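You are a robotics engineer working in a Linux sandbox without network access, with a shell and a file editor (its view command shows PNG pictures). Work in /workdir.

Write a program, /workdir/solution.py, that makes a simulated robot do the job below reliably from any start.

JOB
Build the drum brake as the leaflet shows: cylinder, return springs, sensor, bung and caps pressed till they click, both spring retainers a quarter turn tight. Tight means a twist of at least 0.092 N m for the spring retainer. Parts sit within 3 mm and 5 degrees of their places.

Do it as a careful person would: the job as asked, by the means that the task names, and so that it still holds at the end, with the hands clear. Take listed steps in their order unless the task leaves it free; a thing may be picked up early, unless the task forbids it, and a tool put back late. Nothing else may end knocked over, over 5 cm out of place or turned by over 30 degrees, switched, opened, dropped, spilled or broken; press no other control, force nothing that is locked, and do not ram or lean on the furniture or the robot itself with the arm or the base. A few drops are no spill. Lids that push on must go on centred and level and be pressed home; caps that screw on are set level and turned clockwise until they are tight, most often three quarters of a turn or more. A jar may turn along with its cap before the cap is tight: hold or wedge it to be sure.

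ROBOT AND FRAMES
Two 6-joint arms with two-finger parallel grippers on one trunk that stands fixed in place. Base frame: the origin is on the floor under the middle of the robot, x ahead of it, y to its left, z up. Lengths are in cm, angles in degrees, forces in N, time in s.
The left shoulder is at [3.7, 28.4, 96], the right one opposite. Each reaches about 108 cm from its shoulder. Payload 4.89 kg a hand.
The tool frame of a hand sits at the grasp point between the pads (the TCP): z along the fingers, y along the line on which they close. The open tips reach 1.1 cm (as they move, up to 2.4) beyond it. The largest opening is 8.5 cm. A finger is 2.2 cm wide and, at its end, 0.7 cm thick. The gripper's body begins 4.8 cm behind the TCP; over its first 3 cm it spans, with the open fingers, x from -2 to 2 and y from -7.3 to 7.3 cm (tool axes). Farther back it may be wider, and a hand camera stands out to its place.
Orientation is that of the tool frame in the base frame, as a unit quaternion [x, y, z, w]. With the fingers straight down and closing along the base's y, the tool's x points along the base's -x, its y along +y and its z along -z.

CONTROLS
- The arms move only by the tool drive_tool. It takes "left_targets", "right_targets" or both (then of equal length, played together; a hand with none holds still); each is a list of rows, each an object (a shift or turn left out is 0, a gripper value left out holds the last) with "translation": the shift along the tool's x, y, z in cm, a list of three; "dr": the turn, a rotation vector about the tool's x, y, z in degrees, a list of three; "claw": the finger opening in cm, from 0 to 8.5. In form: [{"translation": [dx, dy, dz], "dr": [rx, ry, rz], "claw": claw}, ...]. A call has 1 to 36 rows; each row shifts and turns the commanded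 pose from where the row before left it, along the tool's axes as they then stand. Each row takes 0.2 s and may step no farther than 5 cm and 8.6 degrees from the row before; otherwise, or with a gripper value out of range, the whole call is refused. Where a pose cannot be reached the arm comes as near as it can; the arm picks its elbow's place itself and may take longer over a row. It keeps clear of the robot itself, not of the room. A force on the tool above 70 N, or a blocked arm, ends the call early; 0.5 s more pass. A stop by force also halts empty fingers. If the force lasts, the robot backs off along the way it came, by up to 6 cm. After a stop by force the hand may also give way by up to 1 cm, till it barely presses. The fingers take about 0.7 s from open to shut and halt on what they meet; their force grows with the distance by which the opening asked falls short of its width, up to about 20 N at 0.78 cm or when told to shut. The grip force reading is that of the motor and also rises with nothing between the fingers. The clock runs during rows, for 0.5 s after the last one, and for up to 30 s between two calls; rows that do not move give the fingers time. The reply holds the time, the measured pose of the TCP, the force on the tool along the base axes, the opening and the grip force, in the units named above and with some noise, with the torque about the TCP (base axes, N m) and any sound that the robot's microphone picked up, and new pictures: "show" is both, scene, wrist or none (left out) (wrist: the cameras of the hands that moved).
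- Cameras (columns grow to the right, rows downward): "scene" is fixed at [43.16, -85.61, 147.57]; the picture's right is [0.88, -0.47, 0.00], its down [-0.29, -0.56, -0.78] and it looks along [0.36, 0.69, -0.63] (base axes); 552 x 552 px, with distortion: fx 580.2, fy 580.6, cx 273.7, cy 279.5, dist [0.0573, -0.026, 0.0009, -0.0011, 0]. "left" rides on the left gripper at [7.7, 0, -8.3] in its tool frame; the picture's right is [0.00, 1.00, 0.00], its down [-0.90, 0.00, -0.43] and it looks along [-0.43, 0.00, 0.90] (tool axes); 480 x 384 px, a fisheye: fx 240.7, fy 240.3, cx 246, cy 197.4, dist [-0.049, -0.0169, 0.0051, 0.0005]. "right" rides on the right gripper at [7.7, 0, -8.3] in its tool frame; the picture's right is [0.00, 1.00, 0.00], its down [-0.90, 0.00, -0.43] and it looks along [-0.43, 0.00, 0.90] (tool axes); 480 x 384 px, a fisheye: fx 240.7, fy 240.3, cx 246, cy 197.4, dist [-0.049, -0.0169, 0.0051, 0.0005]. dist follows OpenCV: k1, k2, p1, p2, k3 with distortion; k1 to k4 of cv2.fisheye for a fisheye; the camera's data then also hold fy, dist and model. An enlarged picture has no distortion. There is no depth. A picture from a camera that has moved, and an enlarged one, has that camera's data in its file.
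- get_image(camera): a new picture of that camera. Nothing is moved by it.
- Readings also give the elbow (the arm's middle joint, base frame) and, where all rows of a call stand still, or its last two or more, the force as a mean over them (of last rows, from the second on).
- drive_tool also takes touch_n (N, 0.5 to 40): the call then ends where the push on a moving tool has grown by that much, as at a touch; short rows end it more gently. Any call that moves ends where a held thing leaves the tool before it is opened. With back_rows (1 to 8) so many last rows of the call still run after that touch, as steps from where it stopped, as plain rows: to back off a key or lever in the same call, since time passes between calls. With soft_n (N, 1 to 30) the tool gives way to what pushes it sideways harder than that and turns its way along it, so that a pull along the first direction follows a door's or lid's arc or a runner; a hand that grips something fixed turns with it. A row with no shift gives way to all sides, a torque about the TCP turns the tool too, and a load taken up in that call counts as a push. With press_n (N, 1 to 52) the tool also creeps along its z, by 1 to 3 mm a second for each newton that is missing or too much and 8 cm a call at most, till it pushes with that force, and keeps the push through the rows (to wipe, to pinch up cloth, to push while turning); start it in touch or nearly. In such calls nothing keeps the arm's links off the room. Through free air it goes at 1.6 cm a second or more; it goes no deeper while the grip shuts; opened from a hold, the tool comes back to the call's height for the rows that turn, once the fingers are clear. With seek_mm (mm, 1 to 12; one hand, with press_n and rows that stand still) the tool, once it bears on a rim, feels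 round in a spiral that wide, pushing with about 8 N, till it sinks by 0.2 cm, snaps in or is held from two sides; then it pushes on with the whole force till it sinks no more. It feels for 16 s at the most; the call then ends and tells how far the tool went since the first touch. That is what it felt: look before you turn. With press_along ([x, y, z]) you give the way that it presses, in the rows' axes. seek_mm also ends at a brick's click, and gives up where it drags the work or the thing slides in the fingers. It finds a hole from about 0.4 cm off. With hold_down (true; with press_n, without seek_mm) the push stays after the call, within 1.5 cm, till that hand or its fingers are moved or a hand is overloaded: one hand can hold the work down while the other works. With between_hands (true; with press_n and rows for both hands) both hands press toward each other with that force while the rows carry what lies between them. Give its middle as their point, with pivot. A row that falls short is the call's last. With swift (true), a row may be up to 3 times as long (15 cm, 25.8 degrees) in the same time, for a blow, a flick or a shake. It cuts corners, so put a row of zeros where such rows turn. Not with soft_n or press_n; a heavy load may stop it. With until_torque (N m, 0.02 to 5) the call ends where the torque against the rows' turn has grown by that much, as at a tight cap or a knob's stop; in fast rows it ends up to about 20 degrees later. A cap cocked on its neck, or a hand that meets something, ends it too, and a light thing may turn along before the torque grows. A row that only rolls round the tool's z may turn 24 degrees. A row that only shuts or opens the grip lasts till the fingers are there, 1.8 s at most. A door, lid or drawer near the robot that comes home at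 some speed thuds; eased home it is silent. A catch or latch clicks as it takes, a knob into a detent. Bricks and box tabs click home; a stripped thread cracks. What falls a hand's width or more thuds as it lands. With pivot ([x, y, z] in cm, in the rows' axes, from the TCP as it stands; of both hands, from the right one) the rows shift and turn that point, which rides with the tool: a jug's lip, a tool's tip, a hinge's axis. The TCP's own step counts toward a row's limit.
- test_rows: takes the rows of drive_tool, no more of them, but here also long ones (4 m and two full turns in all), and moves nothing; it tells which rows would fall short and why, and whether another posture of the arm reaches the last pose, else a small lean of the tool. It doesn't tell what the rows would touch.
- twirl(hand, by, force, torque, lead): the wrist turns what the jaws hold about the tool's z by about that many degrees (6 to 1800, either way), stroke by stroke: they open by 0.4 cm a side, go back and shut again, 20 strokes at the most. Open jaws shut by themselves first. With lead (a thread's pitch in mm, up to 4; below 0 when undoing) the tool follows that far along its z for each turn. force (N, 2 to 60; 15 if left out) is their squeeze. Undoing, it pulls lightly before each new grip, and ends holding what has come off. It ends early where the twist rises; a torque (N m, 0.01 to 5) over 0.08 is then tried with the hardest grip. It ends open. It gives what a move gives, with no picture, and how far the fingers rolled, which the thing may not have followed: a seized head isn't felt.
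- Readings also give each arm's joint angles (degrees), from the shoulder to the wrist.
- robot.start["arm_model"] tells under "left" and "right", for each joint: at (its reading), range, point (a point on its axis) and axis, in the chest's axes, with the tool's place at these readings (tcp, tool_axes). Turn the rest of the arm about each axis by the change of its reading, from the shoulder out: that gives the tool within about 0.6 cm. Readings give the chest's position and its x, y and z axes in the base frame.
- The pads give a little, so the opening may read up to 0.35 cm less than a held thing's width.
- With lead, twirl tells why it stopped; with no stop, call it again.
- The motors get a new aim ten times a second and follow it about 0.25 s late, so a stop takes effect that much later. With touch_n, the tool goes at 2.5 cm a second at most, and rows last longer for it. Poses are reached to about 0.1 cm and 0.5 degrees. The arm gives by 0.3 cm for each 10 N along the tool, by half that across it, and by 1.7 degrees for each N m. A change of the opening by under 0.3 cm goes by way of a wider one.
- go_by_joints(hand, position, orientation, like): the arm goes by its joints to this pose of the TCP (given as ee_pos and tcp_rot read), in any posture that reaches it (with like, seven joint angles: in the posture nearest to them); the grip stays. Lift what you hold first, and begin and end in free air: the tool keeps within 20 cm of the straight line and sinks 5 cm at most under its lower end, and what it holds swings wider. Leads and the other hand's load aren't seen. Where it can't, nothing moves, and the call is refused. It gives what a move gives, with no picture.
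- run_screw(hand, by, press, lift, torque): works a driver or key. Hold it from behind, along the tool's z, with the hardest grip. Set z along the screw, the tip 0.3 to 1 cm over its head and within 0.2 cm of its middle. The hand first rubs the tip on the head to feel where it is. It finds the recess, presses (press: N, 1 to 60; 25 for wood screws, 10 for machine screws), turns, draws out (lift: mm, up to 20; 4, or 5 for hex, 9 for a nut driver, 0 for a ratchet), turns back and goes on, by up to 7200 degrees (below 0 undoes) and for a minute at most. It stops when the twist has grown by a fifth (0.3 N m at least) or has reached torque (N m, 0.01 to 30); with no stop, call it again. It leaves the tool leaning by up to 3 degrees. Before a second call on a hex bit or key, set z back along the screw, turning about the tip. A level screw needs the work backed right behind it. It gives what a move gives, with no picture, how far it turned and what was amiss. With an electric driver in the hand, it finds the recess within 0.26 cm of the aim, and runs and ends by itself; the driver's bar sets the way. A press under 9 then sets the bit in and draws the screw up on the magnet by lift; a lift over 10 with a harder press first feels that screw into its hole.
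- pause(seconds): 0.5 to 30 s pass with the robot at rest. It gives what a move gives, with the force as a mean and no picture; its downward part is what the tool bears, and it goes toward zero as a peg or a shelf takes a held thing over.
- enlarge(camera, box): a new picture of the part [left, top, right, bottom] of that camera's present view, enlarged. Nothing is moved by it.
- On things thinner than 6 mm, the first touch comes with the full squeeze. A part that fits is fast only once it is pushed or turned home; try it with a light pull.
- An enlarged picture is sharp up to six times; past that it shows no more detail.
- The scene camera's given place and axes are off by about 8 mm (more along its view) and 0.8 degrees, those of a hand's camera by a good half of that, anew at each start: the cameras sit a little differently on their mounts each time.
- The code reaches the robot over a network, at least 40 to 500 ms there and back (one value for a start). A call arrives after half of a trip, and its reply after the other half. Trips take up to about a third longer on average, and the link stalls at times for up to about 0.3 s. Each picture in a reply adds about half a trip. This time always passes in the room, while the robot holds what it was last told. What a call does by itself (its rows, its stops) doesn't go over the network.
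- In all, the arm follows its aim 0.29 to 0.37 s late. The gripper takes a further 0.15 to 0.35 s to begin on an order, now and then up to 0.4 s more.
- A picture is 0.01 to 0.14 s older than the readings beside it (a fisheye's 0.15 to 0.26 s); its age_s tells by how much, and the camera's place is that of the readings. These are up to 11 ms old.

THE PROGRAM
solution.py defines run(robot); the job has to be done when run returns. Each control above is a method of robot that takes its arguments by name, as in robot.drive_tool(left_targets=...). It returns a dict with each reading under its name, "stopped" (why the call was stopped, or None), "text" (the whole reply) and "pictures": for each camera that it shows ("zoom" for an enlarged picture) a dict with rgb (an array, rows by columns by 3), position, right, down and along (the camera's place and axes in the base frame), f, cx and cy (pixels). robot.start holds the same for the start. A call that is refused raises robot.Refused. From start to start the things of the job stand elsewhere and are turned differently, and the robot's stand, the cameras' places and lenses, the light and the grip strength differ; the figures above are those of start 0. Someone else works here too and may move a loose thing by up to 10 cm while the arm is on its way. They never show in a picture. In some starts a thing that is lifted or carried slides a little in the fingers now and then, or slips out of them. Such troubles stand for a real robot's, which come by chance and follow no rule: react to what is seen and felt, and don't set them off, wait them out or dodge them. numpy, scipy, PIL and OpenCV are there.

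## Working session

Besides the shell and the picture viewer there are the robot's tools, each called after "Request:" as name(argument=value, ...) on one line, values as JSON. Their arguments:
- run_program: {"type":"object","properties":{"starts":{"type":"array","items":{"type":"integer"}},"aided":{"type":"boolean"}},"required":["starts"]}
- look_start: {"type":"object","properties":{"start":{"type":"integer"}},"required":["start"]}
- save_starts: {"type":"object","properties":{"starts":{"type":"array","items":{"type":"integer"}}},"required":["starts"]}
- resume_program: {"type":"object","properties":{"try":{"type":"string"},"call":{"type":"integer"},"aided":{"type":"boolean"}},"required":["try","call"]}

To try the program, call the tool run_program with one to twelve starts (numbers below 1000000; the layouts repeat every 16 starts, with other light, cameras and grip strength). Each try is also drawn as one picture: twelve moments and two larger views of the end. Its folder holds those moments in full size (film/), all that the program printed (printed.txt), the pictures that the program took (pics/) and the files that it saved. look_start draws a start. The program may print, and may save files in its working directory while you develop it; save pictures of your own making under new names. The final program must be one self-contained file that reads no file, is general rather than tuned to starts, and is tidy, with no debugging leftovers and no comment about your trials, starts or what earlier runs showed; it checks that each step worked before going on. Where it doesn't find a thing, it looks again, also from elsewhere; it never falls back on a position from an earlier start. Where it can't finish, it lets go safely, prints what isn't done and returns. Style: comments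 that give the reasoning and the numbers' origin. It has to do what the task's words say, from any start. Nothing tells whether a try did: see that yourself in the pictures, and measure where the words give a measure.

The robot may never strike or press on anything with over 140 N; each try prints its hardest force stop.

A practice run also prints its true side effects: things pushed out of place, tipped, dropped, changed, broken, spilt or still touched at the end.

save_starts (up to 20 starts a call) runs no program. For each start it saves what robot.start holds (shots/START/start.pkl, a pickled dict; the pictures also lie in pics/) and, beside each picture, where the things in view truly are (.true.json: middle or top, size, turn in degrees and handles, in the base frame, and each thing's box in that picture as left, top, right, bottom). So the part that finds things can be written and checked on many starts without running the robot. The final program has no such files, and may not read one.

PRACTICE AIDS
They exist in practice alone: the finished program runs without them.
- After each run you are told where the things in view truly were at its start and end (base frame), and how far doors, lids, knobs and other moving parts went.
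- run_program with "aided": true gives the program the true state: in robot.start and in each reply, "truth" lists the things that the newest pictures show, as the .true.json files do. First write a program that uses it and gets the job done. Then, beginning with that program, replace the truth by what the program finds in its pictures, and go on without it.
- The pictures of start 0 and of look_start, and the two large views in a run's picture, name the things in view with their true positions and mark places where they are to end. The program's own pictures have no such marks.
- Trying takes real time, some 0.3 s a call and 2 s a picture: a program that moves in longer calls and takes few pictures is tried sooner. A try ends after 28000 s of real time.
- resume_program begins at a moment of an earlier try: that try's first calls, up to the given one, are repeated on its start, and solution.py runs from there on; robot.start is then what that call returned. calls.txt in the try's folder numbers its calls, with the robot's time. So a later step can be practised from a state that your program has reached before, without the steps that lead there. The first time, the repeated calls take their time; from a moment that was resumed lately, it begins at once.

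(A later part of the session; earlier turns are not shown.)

```bash
cd /workdir && cat src/a_base.py src/e_arm.py
```

```text
"""Builds the drum brake of the leaflet with two arms and their hand cameras.

Lengths are in cm, angles in degrees, forces in N. Shapes and seats were measured in enlarged
pictures of the parts; where anything lies is found anew at every start, by fitting these
shapes to the edges in the pictures.
"""
import contextlib
import functools
import itertools
import operator
import re

import cv2
import numpy as np
from scipy import ndimage
from scipy.optimize import least_squares, linprog
from scipy.spatial.distance import cdist
from scipy.spatial.transform import Rotation

X, Y, Z = np.eye(3)


class Trouble(Exception):
    """A step did not work out; the message says what was seen or felt."""


class Missing(Exception):
    """A part is nowhere to be seen, from wherever one looks."""


def first(choices, otherwise):
    for choice in choices:
        return choice
    raise Trouble(otherwise)


# ---------------------------------------------------------------------------- geometry

def norm(v):
    return np.linalg.norm(v, axis=-1)


def dot(a, b):
    return (a * b).sum(-1)


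def unit(v):
    v = np.asarray(v, float)
    return v / np.maximum(norm(v), 1e-12)[..., None]


def turn(axis, degrees):
    return cv2.Rodrigues(unit(axis) * np.radians(degrees))[0]


def rotvec(R):
    return Rotation.from_matrix(R).as_rotvec(degrees=True)


def from_rotvec(v):
    return turn(v, norm(v))


def angle(a, b):
    return np.degrees(np.arccos(np.clip(dot(unit(a), unit(b)), -1, 1)))


def heading(v):
    return np.degrees(np.arctan2(v[..., 1], v[..., 0]))


def bearing(degrees):
    """Level unit vectors with these headings."""
    a = np.radians(degrees)
    return np.stack([np.cos(a), np.sin(a), np.zeros_like(a)], -1)


def swing(a, b):
    """The least rotation that takes direction a to direction b."""
    axis = np.cross(a, b)
    if norm(axis) < 1e-9:
        axis = np.cross(a, X if abs(unit(a)[0]) < 0.9 else Y)
    return turn(axis, angle(a, b))


def frame(y, z):
    """Right-handed axes with this z, and y as near to the given one as can be."""
    x = unit(np.cross(y, z))
    return np.stack(np.broadcast_arrays(x, np.cross(unit(z), x), unit(z)), -1)


def cheapest(costs):
    """The indices of the finite costs, one array for each axis, the lowest cost first."""
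    return np.unravel_index(np.argsort(costs, None, kind='stable')[:np.isfinite(costs).sum()], np.shape(costs))


class Pose:
    """A rigid motion, or a stack of them: call it on points, chain it with @."""

    def __init__(self, p=(0, 0, 0), R=np.eye(3)):
        self.p, self.R = np.array(p, float), np.array(R, float)

    def __call__(self, points):
        points = np.asarray(points)
        return points @ self.R.swapaxes(-1, -2) + (self.p[..., None, :] if points.ndim > 1 else self.p)

    def __matmul__(self, other):
        return Pose(self(other.p), self.R @ other.R)

    def __getitem__(self, index):
        return Pose(self.p[index], self.R[index])

    def batches(self):
        """A long stack, a few poses at a time, to spare the memory."""
        return (self[i:i + 100] for i in range(0, len(self.p), 100))

    @property
    def z(self):
        return self.R[..., 2]

    @property
    def inv(self):
        back = self.R.swapaxes(-1, -2)
        return Pose(-dot(back, self.p[..., None, :]), back)

    def shifted(self, by):
        return Pose(self.p + by, self.R)

    def advanced(self, length):
        return self.shifted(length * self.z)

    def turned(self, R, about):
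        return Pose(R @ (self.p - about) + about, R @ self.R)

    def toward(self, other, share):
        return Pose(self.p + share * (other.p - self.p),
                    self.R @ from_rotvec(share * rotvec(self.R.T @ other.R)))

    def gap(self, other):
        """Distance and angle to another pose."""
        return norm(other.p - self.p), norm(rotvec(self.R.T @ other.R))


def stacked(poses):
    """One flat stack out of poses, or of stacks of them."""
    return Pose(np.vstack([pose.p for pose in poses]), np.vstack([pose.R.reshape(-1, 3, 3) for pose in poses]))


# ---------------------------------------------------------------------------- the arms

class Relief:
    """The height of everything on the bench over a millimetre grid."""

    LOW, SHAPE = np.array([30, -90]), (1100, 1800)

    def __init__(self, heights):
        self.maps = {0: heights}  # by the margin that is kept round things; in hundredths of a cm

    @classmethod
    def level(cls, height):
        return cls(np.full(cls.SHAPE, round(100 * height), np.int16))

    def cells(self, points):
        return tuple(np.clip((points[..., i] - self.LOW[i]) * 10, 0, self.SHAPE[i] - 1).astype(int) for i in (0, 1))

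    def plus(self, things):
        heights = self.maps[0].copy()
        for body, pose in things:
            points = pose(body.shell)
            np.maximum.at(heights, self.cells(points), (100 * points[:, 2]).astype(np.int16))
        return Relief(heights)

    def height(self, points, margin=0.1):
        cells = round(10 * margin)
        if cells not in self.maps:
            square = int(0.42 * cells)  # squares and crosses add up to an octagon
            grown = cv2.dilate(self.maps[0], np.ones((2 * square + 1,) * 2, np.uint8))
            cross = cv2.getStructuringElement(cv2.MORPH_CROSS, (3, 3))
            self.maps[cells] = cv2.dilate(grown, cross, iterations=cells - square)
        return self.maps[cells][self.cells(points)] / 100

    def gap(self, points, margin):
        """How far the points could sink before one comes down within the margin of something."""
        return (points[..., 2] - self.height(points, margin)).min(-1)

    def gaps(self, poses, points, margin):
        """The same for each of a long stack of poses."""
        return np.concatenate([[]] + [self.gap(some(points), margin) for some in poses.batches()])


class Hollows(Relief):
    """A relief and, on it, things by their true shapes, so that there is room under them. It is much slower."""

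    def __init__(self, relief, things):
        super().__init__(relief.maps[0])
        self.things = things

    def gap(self, points, margin):
        nearest = np.min([body.distance(at.inv(points)).min(-1) for body, at in self.things], 0)
        return np.minimum(super().gap(points, margin), nearest - margin / 2 - 0.05)


DOWN = turn(Y, 180)
WIDE_OPEN = 8.5
REACH = 80.6  # upper arm and forearm make 81.7; a stretched arm is unsteady
ROLL = 168    # the last joint turns 175 degrees either way
TILT = 75     # a hand that leans more sideways brings two wrist joints into line
PARKED = 56   # how far to its side a hand waits; the other arm stays 24 cm short of that


class Ears:
    """What the microphone tells of the catches: they snap as they take, and pop as they let go."""

    def __init__(self):
        self.holding = 0      # how many catches hold
        self.clicked = False  # whether that of the part in work does
        self.popped = None    # where the hand was when one last let go

    def listen(self, reply, place):
        for sound in re.findall('snap|pop', reply.get('heard') or ''):
            self.clicked = sound == 'snap'
            self.holding += 1 if self.clicked else -1
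            if not self.clicked:
                self.popped = place


class Arm:
    """One arm with its gripper and camera. Link lengths are those of robot.start['arm_model']."""

    def __init__(self, robot, name, ears):
        self.robot, self.name, self.ears = robot, name, ears
        self.side = 1 if name == 'left' else -1
        self.base = np.array([6, 42 * self.side, 96])
        self.home = Pose([58, PARKED * self.side, 104], DOWN)
        self.other = self.cast = None
        self.part = self.hold = self.width = None  # what the hand holds, its pose in the tool's frame, its width there
        self.read(robot.start)
        self.lens = robot.start['pictures'][name]
        self.mount = self.pose.inv @ Pose(self.lens['position'], frame(self.lens['down'], self.lens['along']))

    def read(self, reply):
        position, rotation, self.force, self.torque, self.opening = (
            np.array(reply[f'{self.name}_{key}'])
            for key in ('ee_pos', 'tcp_rot', 'wrist_force', 'torque', 'gripper_width'))
        self.pose = Pose(position, Rotation.from_quat(rotation).as_matrix())

    def call(self, control, **arguments):
        """Use one of the robot's controls, and listen meanwhile."""
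        try:
            reply = control(**arguments)
        except self.robot.Refused as refusal:
            raise Trouble(f'a call was refused: {refusal}') from refusal
        self.ears.listen(reply, self.pose.p)
        return reply

    @property
    def hand(self):
        return hand_at(round(float(self.opening), 1))

    def wrist(self, p, z):
        """Where the wrist is, the way of the link that leads to it, and the end of the forearm."""
        wrist = p - 24.2 * z
        out = wrist - self.base
        across = bearing(heading(out) + self.side * np.degrees(np.arcsin(13.4 / np.maximum(norm(out[..., :2]), 14))) + 90)
        link = unit(np.cross(z, across))
        return wrist, link, wrist - 10 * link + 13.4 * self.side * across

    def posture(self, tool):
        """How far the arm stretches and the last joint rolls to bring the tool there."""
        _, link, end = self.wrist(tool.p, tool.z)
        return norm(end - self.base), np.degrees(np.arctan2(dot(tool.R[..., 1], link), -dot(tool.R[..., 0], link)))

    def reaches(self, tool):
        stretch, roll = self.posture(tool)
        return (stretch < REACH) & (stretch > 28) & (abs(roll) < ROLL) & (angle(tool.z, -Z) < TILT)

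    def within_reach(self, tool):
        """The pose, drawn back toward the shoulder if the arm would have to stretch."""
        while self.posture(tool)[0] > REACH - 1:
            tool = tool.shifted(-unit((tool.p - self.base) * (1, 1, 0)))
        return tool

    def rolled(self, p, z, roll):
        """The tool's pose with the last joint at this angle."""
        link = self.wrist(p, z)[1]
        roll = np.radians(roll)[..., None]
        return Pose(p, frame(np.sin(roll) * link - np.cos(roll) * np.cross(z, link), z))

    def joints(self, tool):
        """The middles of the three wrist joints; their housings stay within 7 cm of them."""
        wrist, link, end = self.wrist(tool.p, tool.z)
        return np.stack([wrist, wrist - 10 * link, end], -2)

    def strain(self, tool, relief):
        """A cost for working near the arm's limits; infinite beyond them, or with the wrist too close to something."""
        (stretch, roll), joints = self.posture(tool), self.joints(tool)
        across = np.maximum((-self.side * joints[..., 1]).max(-1), -self.side * tool.p[..., 1])
        possible = self.reaches(tool) & self.reaches(tool.shifted(4 * Z)) & (relief.gap(joints, 7) > 8) & (across < PARKED - 24)
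        cost = 0.2 * np.maximum(stretch - 78, 0) + 0.5 * (roll / ROLL) ** 4 + 0.04 * np.maximum(across - 10, 0)
        return np.where(possible, cost, np.inf)

    def room(self, tool, other_tool=None):
        """The distance left to the other arm, both taken as chains of balls."""
        middles = [(0, 0, 0), (0, 0, -7), (8, 0, -10), (0, 0, -16)]
        radii = np.array([4, 7.5, 3.5, 5.5, 7, 7, 7])
        mine, its = (np.concatenate([pose(middles), arm.joints(pose)], -2)
                     for arm, pose in ((self, tool), (self.other, other_tool or self.other.pose)))
        return (norm(mine[..., None, :] - its) - radii[:, None] - radii).min((-1, -2))

    def headroom(self, tool, relief):
        """How far the hand and its load could sink, with a wide berth round everything."""
        more = self.hold(thinned(self.part.body.skin, 300)) if self.part else hand_at(WIDE_OPEN).corners  # it may open on its way
        return np.minimum(relief.gap(tool(np.vstack([self.hand.corners, self.hand.rest, more])), 2), relief.gap(self.joints(tool), 7) - 7)

    def drive(self, poses, claw=None, rest=0, **options):
        """Go through these poses, a row each, and stand still for some more."""
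        steps = [a.inv @ b for a, b in zip([self.pose, *poses], poses)]
        rows = [{'translation': s.p.tolist(), 'dr': rotvec(s.R).tolist()} for s in steps] + [{} for _ in range(rest)]
        if claw is not None:
            rows[0]['claw'] = float(claw)
        for calls_left in range(-(-len(rows) // 36), 0, -1):
            count = len(rows) // calls_left
            reply = self.call(self.robot.drive_tool, **{f'{self.name}_targets': rows[:count]}, **options)
            rows = rows[count:]
            self.read(reply)
            self.other.read(reply)
            for arm in (self, self.other):
                if arm.part:
                    arm.part.pose = arm.pose @ arm.hold
                    if arm.opening < 0.15:
                        raise Trouble('it slipped out of the fingers')
            if reply['stopped']:
                break
        return reply

    def move(self, *goals, pace=4.8, **options):
        """Go straight from goal to goal, by at most pace cm a row."""
        poses = []
        for a, b in zip([self.pose, *goals], goals):
            length, degrees = a.gap(b)
            count = int(max(length / pace, degrees / 8.4)) + 1
            poses += [a.toward(b, (i + 1) / count) for i in range(count)]
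        return self.drive(poses, **options)

    def pushing(self, way, force):
        """The options that make a call keep up this push."""
        return {'press_n': force, 'press_along': (way @ self.pose.R).tolist()}

    def press(self, way, force, rows=3, **options):
        return self.drive([], rest=rows, **self.pushing(way, force), **options)

    def take(self, part, width):
        """Shut the jaws on a part; the pads give, so the opening may read 0.35 cm less than its width."""
        self.drive([], claw=0, rest=2)
        self.part, self.hold, self.width = part, self.pose.inv @ part.pose, width
        if not max(width - 0.45, 0.15) < self.opening < width + 0.4:
            raise Trouble(f'the jaws shut to {self.opening:.1f} cm instead of {width:.1f}')

    def let_go(self, opening):
        self.part = None
        self.drive([], claw=min(opening, WIDE_OPEN), rest=2)

    def settle(self, goal, within=0.06, free=np.zeros(3)):
        """Correct until the tool is there, except along the free way. The joints move in steps of about 1 mm."""
        for attempt in range(8):
            off = goal.p - self.pose.p
            if norm(off - free * (off @ free)) < within + 0.005 * attempt and self.pose.gap(goal)[1] < 0.5:
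                return
            self.move(goal)

    def curve(self, goal, relief, bow):
        """Poses that lead to the goal, no higher than needed and without passing the last joint's stop.

        They swing out to one side by the share bow of the distance.
        """
        first, last, chord = self.posture(self.pose)[1], self.posture(goal)[1], goal.p - self.pose.p
        length = norm(chord) * np.hypot(1, 2.2 * bow)
        swivel = np.hypot(last - first, angle(self.pose.z, goal.z)) + 0.7 * length
        share = np.linspace(0, 1, int(max(length / (1.8 if self.part else 3.5), swivel / 7.8)) + 2)[:, None]
        path = self.rolled(self.pose.p + share * chord + bow * np.sin(np.pi * share) * np.cross(Z, chord),
                           unit(self.pose.z + share * (goal.z - self.pose.z)), first + share[:, 0] * (last - first))
        if self.part:  # a load is carried low, so that it does not fall far if it slips
            path.p[:, 2] = min(self.pose.p[2], goal.p[2])
        for _ in range(4):
            needed = ndimage.maximum_filter1d(path.p[:, 2] - self.headroom(path, relief) + 1.5, 3)
            heights = np.maximum(path.p[:, 2], needed)
            path.p[:, 2] = np.minimum(np.maximum.accumulate(heights), np.maximum.accumulate(heights[::-1])[::-1])
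            beyond = np.maximum(self.posture(path)[0] - REACH, 0)  # up there the arm reaches less far
            path.p -= beyond[:, None] * unit((path.p - self.base) * (1, 1, 0))
            if beyond.max() < 0.2:
                break
        return path

    def route(self, goal, relief):
        """The straight way; but a part that may roll some 3 cm for each cm of fall keeps low, and back from the bench's edge."""
        bows = (0, 0.2, -0.2, 0.4, -0.4) if self.part and self.part.kind.round else [0]
        return min((self.curve(goal, relief, bow) for bow in bows), key=lambda path: np.exp(path.p @ (3 * Z - X) / 7).sum())

    def hindered(self, goal, relief, other_tool=None):
        """Whether the other arm is in the way to the goal."""
        here, between, there = (self.room(tool, other_tool).min() for tool in (self.pose, self.route(goal, relief), goal))
        return between < min(4, here - 0.5, there - 0.5) or there < 1

    def travel(self, goal, relief, **options):
        if self.hindered(goal, relief):
            if self.other.part:
                raise Trouble("the arms are in each other's way")
            self.other.park(relief)
        reply = self.move(*self.route(goal, relief), goal, pace=2 if self.part else 4.8, **options)
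        if reply['stopped'] or self.pose.gap(goal)[0] > 1.5: log(reply['text'], goal.p, goal.R, self.other.pose.R)  # DEBUG
        if reply['stopped'] or self.pose.gap(goal)[0] > 1.5:
            raise Trouble(f'the {self.name} arm did not arrive: {reply["stopped"] or "it fell short"}')

    def park(self, relief):
        if self.pose.gap(self.home)[0] > 2:
            self.move(*self.route(self.home, relief), self.home)

    def look(self, points):
        """An enlarged picture that just takes in these points; 80 px is the least box that adds detail."""
        eye = self.pose @ self.mount
        pixels = View(self.lens, eye).project(points)
        size = np.array(self.lens['rgb'].shape[1::-1])
        half = np.clip(np.ptp(pixels, axis=0).max(), 80, 330) / 2
        middle = np.clip((pixels.min(0) + pixels.max(0)) / 2, half, size - half)
        reply = self.call(self.robot.enlarge, camera=self.name, box=np.r_[middle - half, middle + half].tolist())
        view = View(reply['pictures']['zoom'], eye)
        view.tool, view.cast = self.pose, self.cast
        view.screens = [(arm.hand.body, arm.pose) for arm in (self, self.other)]
        return view

    def aimed(self, target, distance, sight, spin, off):
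        """Tool poses whose camera sees the target along this line, so many degrees toward the fingers."""
        inward = frame(bearing(spin), sight) @ turn(Y, off)
        return Pose(target - distance * sight - inward @ self.mount.p, inward)


def sight_line(azimuth, elevation):
    dip = np.radians(elevation)[..., None]
    return np.cos(dip) * bearing(azimuth) - np.sin(dip) * Z


def ball(middle, radius):
    return middle + radius * unit(lattice(*[(-1, 0, 1)] * 3))
```

```bash
cd /workdir && cat src/h_bench.py src/j_eyes.py src/g_search.py
```

```text
# ---------------------------------------------------------------------------- what lies where

SURE = 0.52  # true parts score 0.55 to 0.9
LOOSE, RESTING = (1, 1, 0.5, 12, 12, 30), (1, 1, 0.005, 0.05, 0.05, 30)  # how far a fit may move a part
SCORE = operator.attrgetter('score')


class Part:
    def __init__(self, kind, pose, score):
        self.kind, self.body, self.pose, self.score = kind, kind.body, pose, score
        self.seated = False

    @property
    def middle(self):
        return self.pose(self.body.centre)

    def covers(self, body, pose, eye):
        """Whether, seen from the eye, most of that body lies within this loose part's outline."""
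        if self.seated or norm(pose(body.centre) - self.middle) > self.body.radius + 3:
            return False
        points, eye = (self.pose.inv @ pose)(body.core[:40]), self.pose.inv(eye)
        rays = points[:, None] + np.arange(-3, 3, 0.2)[:, None] * unit(eye - points)[:, None]
        return (self.body.distance(rays, 0.2).min(1) < 0.1).mean() > 0.5


class Bench:
    """All that is known about the things on the bench."""

    def __init__(self, brake, leaflet):
        self.brake, self.leaflet, self.parts = brake, leaflet, []
        self.missed = []  # where the part in work seemed to be, but could not be taken up
        self.level = brake.p[2] + BENCH
        self.fixed = [(PLATE, brake), (TRAYS, brake)]
        self.floor = Relief.level(self.level).plus([(TRAYS, brake), (LEAFLET, leaflet)])
        self.ground = self.floor.plus([(PLATE, brake)])
        # for travelling: a loose part that has not been found yet may lie anywhere
        self.skyline = Relief.level(self.level + 5).plus([(LEAFLET, leaflet), (BRAKE_TOP, brake)])
        self.relief = self.ground

    def update(self, add=None, remove=None):
        self.parts = [part for part in [*self.parts, add] if part not in (None, remove)]
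        self.relief = self.ground.plus(self.things())
        if add and (add.pose(add.body.skin)[:, 2] > self.skyline.height(add.pose(add.body.skin), 0) + 0.5).any():
            self.skyline = self.skyline.plus([(add.body, add.pose)])

    def berth(self, kind):
        """What the hands keep above while they carry such a part.

        A long one may swing down unnoticed. A round one only clears the brake as it stands, and the
        loose parts wherever someone may have put them; 1.2 cm of their height are within a route's margin.
        """
        if not kind.round or len(self.parts) + 1 < sum(len(one.seats) for one in KINDS):
            return self.skyline
        tallest = max([1.2] + [np.ptp(part.pose(part.body.skin)[:, 2]) for part in self.parts if not part.seated])
        return Relief(np.maximum(self.relief.maps[0], self.floor.maps[0] + round(100 * (tallest - 1.2))))

    def things(self):
        return [(part.body, part.pose) for part in self.parts]

    def hollows(self):
        return Hollows(self.floor, [(PLATE, self.brake)] + self.things())

    def loose(self, kind):
        return [part for part in self.parts if part.kind is kind and not part.seated]

    def from_edge(self, points):
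        return (points[..., 0] - self.brake.p[0] - BENCH_FRONT).min(-1)

    def off_limits(self, points, eye):
        """Which points are beyond the bench's edges, or behind the leaflet as seen from the eye."""
        x, y, _ = np.moveaxis(self.brake.inv(points), -1, 0)
        out = (y < BENCH_FRONT - 5) | (abs(x) > BENCH_HALF + 3)
        local, eye = self.leaflet.inv(points), self.leaflet.inv(eye)
        normal = LEAFLET_SLOPE @ Z
        on_face = eye + (local - eye) * (eye @ normal / ((eye - local) @ normal))[..., None]
        for spot in (local, on_face):
            out |= (abs(spot[..., 0]) < LEAFLET_HALF + 1) & (spot[..., 1] > -0.8)
        return out

    def lowered(self, kind, pose, eye, relief):
        """The pose moved along the line of sight until the part lies level on what is under it; and leaning, if it may."""
        body = kind.body
        sight = pose(body.centre) - eye
        raised = pose.shifted(sight * max((self.brake.p - pose(body.centre))[2], 0) / sight[2])
        if (norm((raised(body.core[:100]) - self.brake.p)[:, :2]) < PLATE_RADIUS).mean() < 0.85:
            relief = self.floor  # it is seen past the rim, and may lie under the plate
        for _ in range(2):
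            support = np.median(relief.height(pose(body.core[:200]), 0))
            pose = pose.shifted(sight * (support - pose(body.skin)[:, 2].min()) / sight[2])
        points, balance = pose(body.core[:400]), pose(kind.balance)
        if body.radius < 3 or np.ptp(relief.height(points, 0)) < 0.3:
            return [pose]
        # the lowest that its weight can get, by a lift and two small tilts, with no point under the ground
        lift, *slope = linprog(X, -np.c_[np.ones(len(points)), (points - balance)[:, :2]], points[:, 2] - relief.height(points, 0),
                               bounds=[(None, None), (-0.4, 0.4), (-0.4, 0.4)]).x
        if kind.bar:
            slope = pose.R[:2, 0] * (pose.R[:2, 0] @ slope)
        return [pose, pose.turned(swing(Z, Z - np.r_[slope, 0]), balance).shifted(sight * lift / sight[2])]

    def judged(self, kind, pose, views, cap=1.0, give=LOOSE, reaches=(0.6, 0.3, 0.15)):
        """The part fitted to the views, scored by its edges, its colour, and by whether it neither floats nor sinks in."""
        body = kind.body
        things = self.fixed + [(part.body, part.pose) for part in self.parts
                               if norm(part.middle - pose(body.centre)) < part.body.radius + body.radius + 5]
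        fit = Fit(body, pose, views, reaches, things, (pose, np.eye(3), give), most=int(90 + 20 * body.radius))
        points = fit.pose(thinned(body.skin, 500))
        gap = min(points[:, 2].min() - self.level, *(other.distance(at.inv(points)).min() for other, at in things))
        overlap = sum((other.distance(at.inv(fit.pose(body.core[:200])), 0.0) < -0.05).mean() for other, at in things)
        overlap += any(norm(fit.pose(body.centre) - self.brake((*at, TRAY + 0.3))) < 0.6 for at in SOCKETS)  # they look like caps
        tint = max(view.tint_match(kind, fit.pose) for view in views)
        score = ((0.7 * fit.score + 0.3 * fit.weakest) * (0.6 + 0.4 * tint) * min(1, 0.5 + fit.seen)
                 - 0.3 * max(abs(gap) - 0.15, 0) - overlap)
        return Part(kind, fit.pose, min(score - kind.oddness(fit.pose), cap))

    def polished(self, part, views):
        """The best fit that can be got to from this one."""
        for _ in range(3):
            part, *rivals = (self.judged(part.kind, pose, views, reaches=(0.5, 0.25, 0.12))
                             for pose in variants(part.kind, part.pose))
            best = max(rivals, key=SCORE)
            if best.score < part.score + 0.02:
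                break
            part = best
        part = self.judged(part.kind, right_way_round(part.kind, part.pose, views), views, reaches=(0.15, 0.08))
        if part.kind.round:  # so simple a shape may fit by chance, but then it leaves other edges unexplained
            part.score += 0.3 * (np.mean([view.explained(part.kind, part.pose) for view in views]) - 0.8)
        else:
            part.score += part.kind.oddness(part.pose)
        return part

    def identify(self, kinds, views, middles, span, tries=20):
        """What may be parts of these kinds, besides the known ones, within the span of the views' middles."""
        guesses = {kind: [] for kind in kinds}
        half = max(span) + 1.3 * max(kind.body.radius for kind in kinds) + 1
        for view, middle in zip(views, middles):
            chart = Chart(view, middle, half, self.fixed + self.things(), self.off_limits)
            for kind in kinds:
                matches = list(chart.guesses(kind, span))
                if matches:
                    tint = view.tint_match(kind, stacked([pose for _, pose in matches]))
                    guesses[kind] += [(score * (0.6 + 0.4 * t), pose, view) for (score, pose), t in zip(matches, tint)]
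        relief, found = self.ground.plus([(part.body, part.pose) for part in self.parts if part.seated]), []
        for kind in kinds:
            tried = []
            for likeness, pose, view in sorted(guesses[kind], key=lambda guess: -guess[0]):
                if len(tried) < tries and not any(part.covers(kind.body, pose, view.eye.p) for part in self.parts):
                    poses = self.lowered(kind, pose, view.eye.p, relief)
                    if not any(kind.alike(poses[0], other, 0.7, 25) for other in tried):
                        tried.append(poses[0])
                        middle = poses[0](kind.body.centre)
                        near = sorted((v for v in set(views) if v is view or v.shows(middle, 15)), key=lambda v: norm(v.eye.p - middle))
                        found += [self.judged(kind, pose, near[:3], likeness + 0.05, give) for pose in poses for give in (LOOSE, RESTING)]
        return found


# ---------------------------------------------------------------------------- looking

SIGHTS = sight_line(*lattice(range(0, 360, 20), (25, 38, 50, 62, 75)).T)
SWEEP_SPAN = 14.5, 13


class Eyes:
    """Finds the parts with the hands' cameras: a sweep over the bench gives leads, close looks settle them."""

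    def __init__(self, arms):
        self.arms = arms
        brake = locate_plate(arms)
        views, middles = self.sweep(brake, 0, Relief.level(brake.p[2] + 6))
        for arm, own in zip(arms, np.split(np.array(views), 2)):
            arm.cast = np.median([chroma(view.rgb[::9, ::9]) for view in own], (0, 1, 2))
            for view in own:
                view.cast = arm.cast
        beyond = [Chart(view, at, 24) for view, at in zip(views, middles) if norm(at - brake(25 * Y)) < 35]
        leaflet = find_leaflet(beyond, brake)
        if leaflet is None:
            raise Trouble("the leaflet's stand, which the hands have to keep clear of, was not found")
        self.bench = Bench(brake, leaflet)
        self.swept = views, middles

    def sweep(self, brake, slant, relief):
        """Views that cover the bench with a good overlap, and their middles."""
        views, middles = [], []
        for arm in self.arms:
            arm.other.park(relief)
            for ahead, aside in ((-9, 13), (19, 13), (19, 32), (19, 51), (-9, 51), (-9, 32)):
                middles.append(brake((-aside * arm.side, ahead, BENCH + 1.3)))
                views.append(overview(arm, middles[-1], slant, relief))
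        return views, middles

    def viewpoints(self, part, radius, earlier):
        """(arm, tool pose) with a free view of the part from another side than before, the best first."""
        middle, bench = part.middle, self.bench
        rays = part.pose(thinned(part.body.skin, 40))[:, None] - SIGHTS[:, None, None] * np.arange(0.5, 25, 0.5)[:, None]
        poor = (6 * (bench.relief.gap(rays, 0) < -0.1).mean(1) + abs(angle(SIGHTS, -Z) - 36) / 15
                + 3 * part.kind.bar * abs(SIGHTS @ part.pose.R[:, 0]))
        for view in earlier:
            poor += np.maximum(60 - angle(SIGHTS, middle - view.eye.p), 0) / 8
        sight, spin = lattice(range(len(SIGHTS)), range(0, 360, 30)).T
        choices, costs = [], []
        for arm, distance, off in itertools.product(self.arms, max(17, 2.3 * radius) * np.array([1, 1.3, 1.7]), (-10, 5, 21)):
            if abs(off - 5) + np.degrees(np.arcsin(radius / distance)) < 27:  # else the fingers are in the picture
                tools = arm.aimed(middle, distance, SIGHTS[sight], spin, off)
                way = (norm(tools.p - arm.pose.p) / 30 + angle(tools.z, arm.pose.z) / 80 + (angle(tools.z, -Z) / 55) ** 4
                       + abs(arm.posture(tools)[1] - arm.posture(arm.pose)[1]) / 120)
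                choices.append((arm, tools))
                costs.append(poor[sight] + distance / 7 + way + arm.strain(tools, bench.skyline))
        for i, j in zip(*cheapest(np.array(costs))):
            arm, tools = choices[i]
            if arm.headroom(tools[j], bench.skyline) > 1.5:
                yield arm, tools[j]

    def views_of(self, part, around):
        """Two views of where this part is thought to be, and of so many cm around it."""
        views, radius = [], part.body.radius + around
        while len(views) < 2:
            arm, tool = first(self.viewpoints(part, radius, views), 'there is no place from which to see it')
            if norm((arm.other.pose.p - part.middle)[:2]) < radius + 18:
                arm.other.park(self.bench.skyline)
            arm.travel(tool, self.bench.skyline, rest=2)
            views.append(arm.look(outline(part.body, part.pose, around)))
        return views

    def follow(self, lead):
        """The part that a close look shows at a lead, if any. The small round ones are easily taken for each other."""
        bench, views = self.bench, self.views_of(lead, 1.8)
        kinds = [kind for kind in KINDS if kind is lead.kind or kind.round and lead.kind.round]
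        rivals = bench.identify(kinds, views, [lead.middle] * 2, (1.5, 1.5), tries=6)
        rivals.append(bench.judged(lead.kind, lead.pose, views))
        top = max(part.score for part in rivals)
        best = {part.kind: part for part in sorted(rivals, key=SCORE) if part.kind is lead.kind or part.score > top - 0.15}
        part = max((bench.polished(part, views) for part in best.values()), key=SCORE)
        if sum(norm(part.middle - place) < 1 for place in bench.missed) > 2:  # perhaps it only looks like the part
            part.score = min(part.score, SURE - 0.03)
        return part

    def searches(self, kind, last):
        """Lists of leads: where it was last, round about there, and from ever new sweeps over the whole bench."""
        bench = self.bench
        if last:
            last.pose = last.pose.shifted(-max(bench.relief.gap(last.pose(last.body.skin), 0) - 0.2, 0) * Z)
            yield [last]
            arm = min(self.arms, key=lambda one: norm(one.base - last.middle))
            arm.other.park(bench.skyline)
            # it may have fallen on the bench, on the plate or on the parts there
            middles = [np.r_[last.middle[:2], bench.level + height] for height in (1.3, 4, 6.5)]
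            views = [overview(arm, middles[0], slant, bench.skyline) for slant in (7 * Y, -7 * Y)]
            yield bench.identify([kind], views * 3, np.repeat(middles, 2, 0), (13, 13))
        else:
            yield bench.identify([kind], *self.swept, SWEEP_SPAN)
        for slant in (-10 * X, 9 * Y, -9 * Y, -16 * X):
            self.swept = self.sweep(bench.brake, slant, bench.skyline)
            yield bench.identify([kind], *self.swept, SWEEP_SPAN, tries=30)

    def find(self, kind, last=None):
        """Find a loose part of this kind that is not yet known; last is where it was lost sight of."""
        bench, tried, seen = self.bench, [], []
        for searched, leads in enumerate(self.searches(kind, last), -bool(last)):
            for lead in sorted(leads, key=SCORE, reverse=True):
                if (lead is last or lead.score > 0.25) and not (
                        any(norm(lead.middle - other.middle) < 1.2 for other in tried)
                        or any(part.covers(lead.body, lead.pose, lead.middle + 40 * Z) for part in bench.parts)):
                    part = self.follow(lead)
                    tried += [lead] * (lead is not last)
                    seen += [part] * (part.kind is kind)
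                    if part.score > SURE:
                        bench.update(add=part)
                        if part.kind is kind:
                            return part
            # The longer nothing better turns up, the likelier it is that a doubtful find was right.
            part = max(seen, key=SCORE, default=None)
            if part and part.score > SURE - 0.04 * searched:
                bench.update(add=part)
                return part
        raise Missing(f'no {kind.name} was found')

    def take_stock(self):
        """Find all parts, the large ones first, so that the hands can keep clear of them."""
        for kind in sorted(KINDS, key=lambda one: -one.body.radius):
            with contextlib.suppress(Trouble, Missing):  # a hidden part is looked for again when its turn comes
                while len(self.bench.loose(kind)) < len(kind.seats):
                    self.find(kind)


def overview(arm, middle, slant, relief):
    """A view of 35 cm of the bench from 41 cm up; the hand leans a little, to reach farther."""
    lean = turn(Y, -15) @ frame(-arm.side * X, -Z) @ turn(Y, 8)
    up = 41 * Z + slant
    lean = swing(Z, up) @ lean
    arm.travel(arm.within_reach(Pose(middle + up - lean @ arm.mount.p, lean)), relief, claw=WIDE_OPEN, rest=2)
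    return arm.look(middle + lattice((-17.5, 17.5), (-17.5, 17.5), [0]))


def outline(body, pose, around):
    """Points that span a body and so many cm around it."""
    return ball(pose(thinned(body.skin, 200))[:, None], around).reshape(-1, 3)


# ---------------------------------------------------------------------------- searching pictures

class Chart:
    """The edges of a steep view, mapped on to a level and sorted by their direction, for sliding sketches over."""

    SCALE, WAYS = 12, 8  # cells to a cm, directions

    def __init__(self, view, middle, half, known=(), blank=lambda points, eye: np.zeros(points.shape[:2], bool)):
        """known are the things whose edges count for little, blank tells the points where nothing is sought."""
        self.view, self.middle, self.half = view, middle, 5 * int(half / 5 + 1)  # so that every stride fits
        self.spreads = {}
        steps = np.arange(2 * self.half * self.SCALE) / self.SCALE - self.half
        pixels = 1 / (self.SCALE * view.pixel_size(middle))
        smooth = cv2.GaussianBlur(view.rgb, (0, 0), 0.35 * pixels)
        strips = (middle + lattice(some, steps, [0]).reshape(len(some), -1, 3) for some in np.array_split(steps, 10))
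        rgb, shown, blanked = map(np.vstack, zip(*[
            (view.sample(smooth, points), view.shows(points, 3 + 2 * pixels), blank(points, view.eye.p)) for points in strips]))
        field = edge_field(rgb, shown, blur=0.8)
        size, way = norm(field), heading(field)
        clear = (shown & ~blanked) * size ** 2 / (1 + size ** 2)
        self.layers = np.array([np.uint8(255 * clear * np.maximum(np.cos(np.radians(way - 360 * k / self.WAYS)), 0) ** 1.5)
                                for k in range(self.WAYS)])
        taken = np.zeros_like(self.layers)
        for body, pose in known:
            place, direction, _ = body.visible_edges(pose.inv(view.eye.p), len(body.edges))
            ways, cells = self.locate(pose(place), direction @ pose.R.T)
            inside = ((cells >= 0) & (cells < len(steps))).all(1)
            for k in (-1, 0, 1):
                taken[(ways[inside] + k) % self.WAYS, *cells[inside].T] = 1
        for layer, marks in zip(self.layers, taken):
            layer[cv2.dilate(marks, np.ones((5, 5), np.uint8)) > 0] = 70

    def locate(self, points, directions):
        """The layers and cells in which these bits of edge appear."""
        eye = self.view.eye.p
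        here, there = (eye + (p - eye) * (self.middle[2] - eye[2]) / (p - eye)[..., 2:]
                       for p in (points, points + 0.01 * directions))
        ways = np.round(-2 * heading(there - here) * self.WAYS / 360).astype(int) % self.WAYS
        return ways, np.round(((here - self.middle)[..., :2] + self.half) * self.SCALE).astype(int)

    def spread(self, stride):
        """The layers widened to bridge the stride, and dealt out so that each stride is one step in memory."""
        if stride not in self.spreads:
            near, far = (cv2.getStructuringElement(cv2.MORPH_ELLIPSE, (n, n)) for n in (stride - 1 | 1, stride + 1 | 1))
            wide = np.array([cv2.addWeighted(cv2.dilate(a, near), 0.4, cv2.dilate(a, far), 0.6, 0) for a in self.layers])
            size = wide.shape[1] // stride
            self.spreads[stride] = wide.reshape(self.WAYS, size, stride, size, stride).transpose(0, 2, 4, 1, 3).copy()
        return self.spreads[stride]

    def clearness(self, points, directions):
        ways, cells = self.locate(points, directions)
        whole, phase = np.divmod(np.clip(cells, 0, self.layers.shape[1] - 1).T, 3)
        return self.spread(3)[ways.T, *phase, *whole].T / 255

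    def guesses(self, kind, span):
        """(likeness, pose) of the best matches within the span, in x and y, of the middle; the poses hang on the level."""
        body = kind.body
        stride = int(np.clip(1.6 + body.radius / 3, 2, 5))
        for rest in kind.rests:
            upright = kind.round and abs(rest[2, 2]) > 0.99
            count = 1 if upright else int(np.clip(np.pi * body.radius * self.SCALE / stride * 1.3, 24, 120))
            turns = np.array([turn(Z, 360 * i / count) @ rest for i in range(count)])
            # a tall thing looks different in each corner of the picture, a flat one much the same
            blocks = np.ceil(np.multiply(span, np.ptp(body.skin @ rest[2]) / (7 * stride))).astype(int)
            half = np.divide(span, blocks)
            for at in lattice(*[(2 * np.arange(n) + 1 - n) * h for n, h in zip(blocks, half)], [0]):
                for likeness, pose in self.slide(body, turns, self.middle + at, half, stride):
                    yield likeness - kind.oddness(pose), pose

    def slide(self, body, turns, middle, half, stride):
        poses = Pose(middle - turns @ body.centre, turns)
        sights = np.round(6 * unit(self.view.eye.p - middle) @ turns).astype(int)
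        place, direction = np.array([body.sketch(tuple(sight)) for sight in sights]).swapaxes(0, 1)
        ways, cells = self.locate(poses(place), direction @ turns.swapaxes(1, 2))
        steps = np.ceil(half * self.SCALE / stride).astype(int)
        whole, phase = np.divmod(cells - steps * stride, stride)
        windows = np.lib.stride_tricks.sliding_window_view(self.spread(stride), 2 * steps + 1, (3, 4))
        sums = np.array([windows[w, *p.T, *c.T].sum(0, np.uint16) for w, p, c in zip(ways, phase, whole)])
        best = sums.max(0) / (255 * ways.shape[1])
        for i, j in np.argwhere((best > 0.45) & (best == ndimage.maximum_filter(best, 9))):
            yield best[i, j], poses[sums[:, i, j].argmax()].shifted(np.r_[((i, j) - steps) * stride / self.SCALE, 0])


def find_leaflet(charts, brake):
    """The stand's pose: first the line of its lower edge, then where along it the two sides are."""
    def likeness(poses, lines):
        points = np.vstack([stations(a, b, 0.7) for a, b in lines])
        directions = np.vstack([stations(a, b, 0.7) * 0 + unit(b - a) for a, b in lines])
        return np.concatenate([np.max([chart.clearness(some(points), directions @ some.R.swapaxes(1, 2))
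                                       for chart in charts], 0).mean(1) for some in poses.batches()])

    grid = lattice([0], np.arange(13, 34, 0.15), [BENCH], np.arange(-20, 20, 0.5))
    poses = Pose(brake(grid[:, :3]), brake.R @ frame(bearing(grid[:, 3] + 90), Z))
    poses = poses[np.argsort(-likeness(poses, [(-12 * X, 12 * X)]))[:60]]
    poses = stacked([pose @ Pose(x * X) for pose in poses for x in np.arange(-16, 16, 0.2)])
    ends = -LEAFLET_HALF * X, LEAFLET_HALF * X
    scores = likeness(poses, [ends] + [(end, end + 10 * way) for end in ends for way in (Y, LEAFLET_SLOPE @ Y)])
    return poses[scores.argmax()] if scores.max() > 0.3 else None
```

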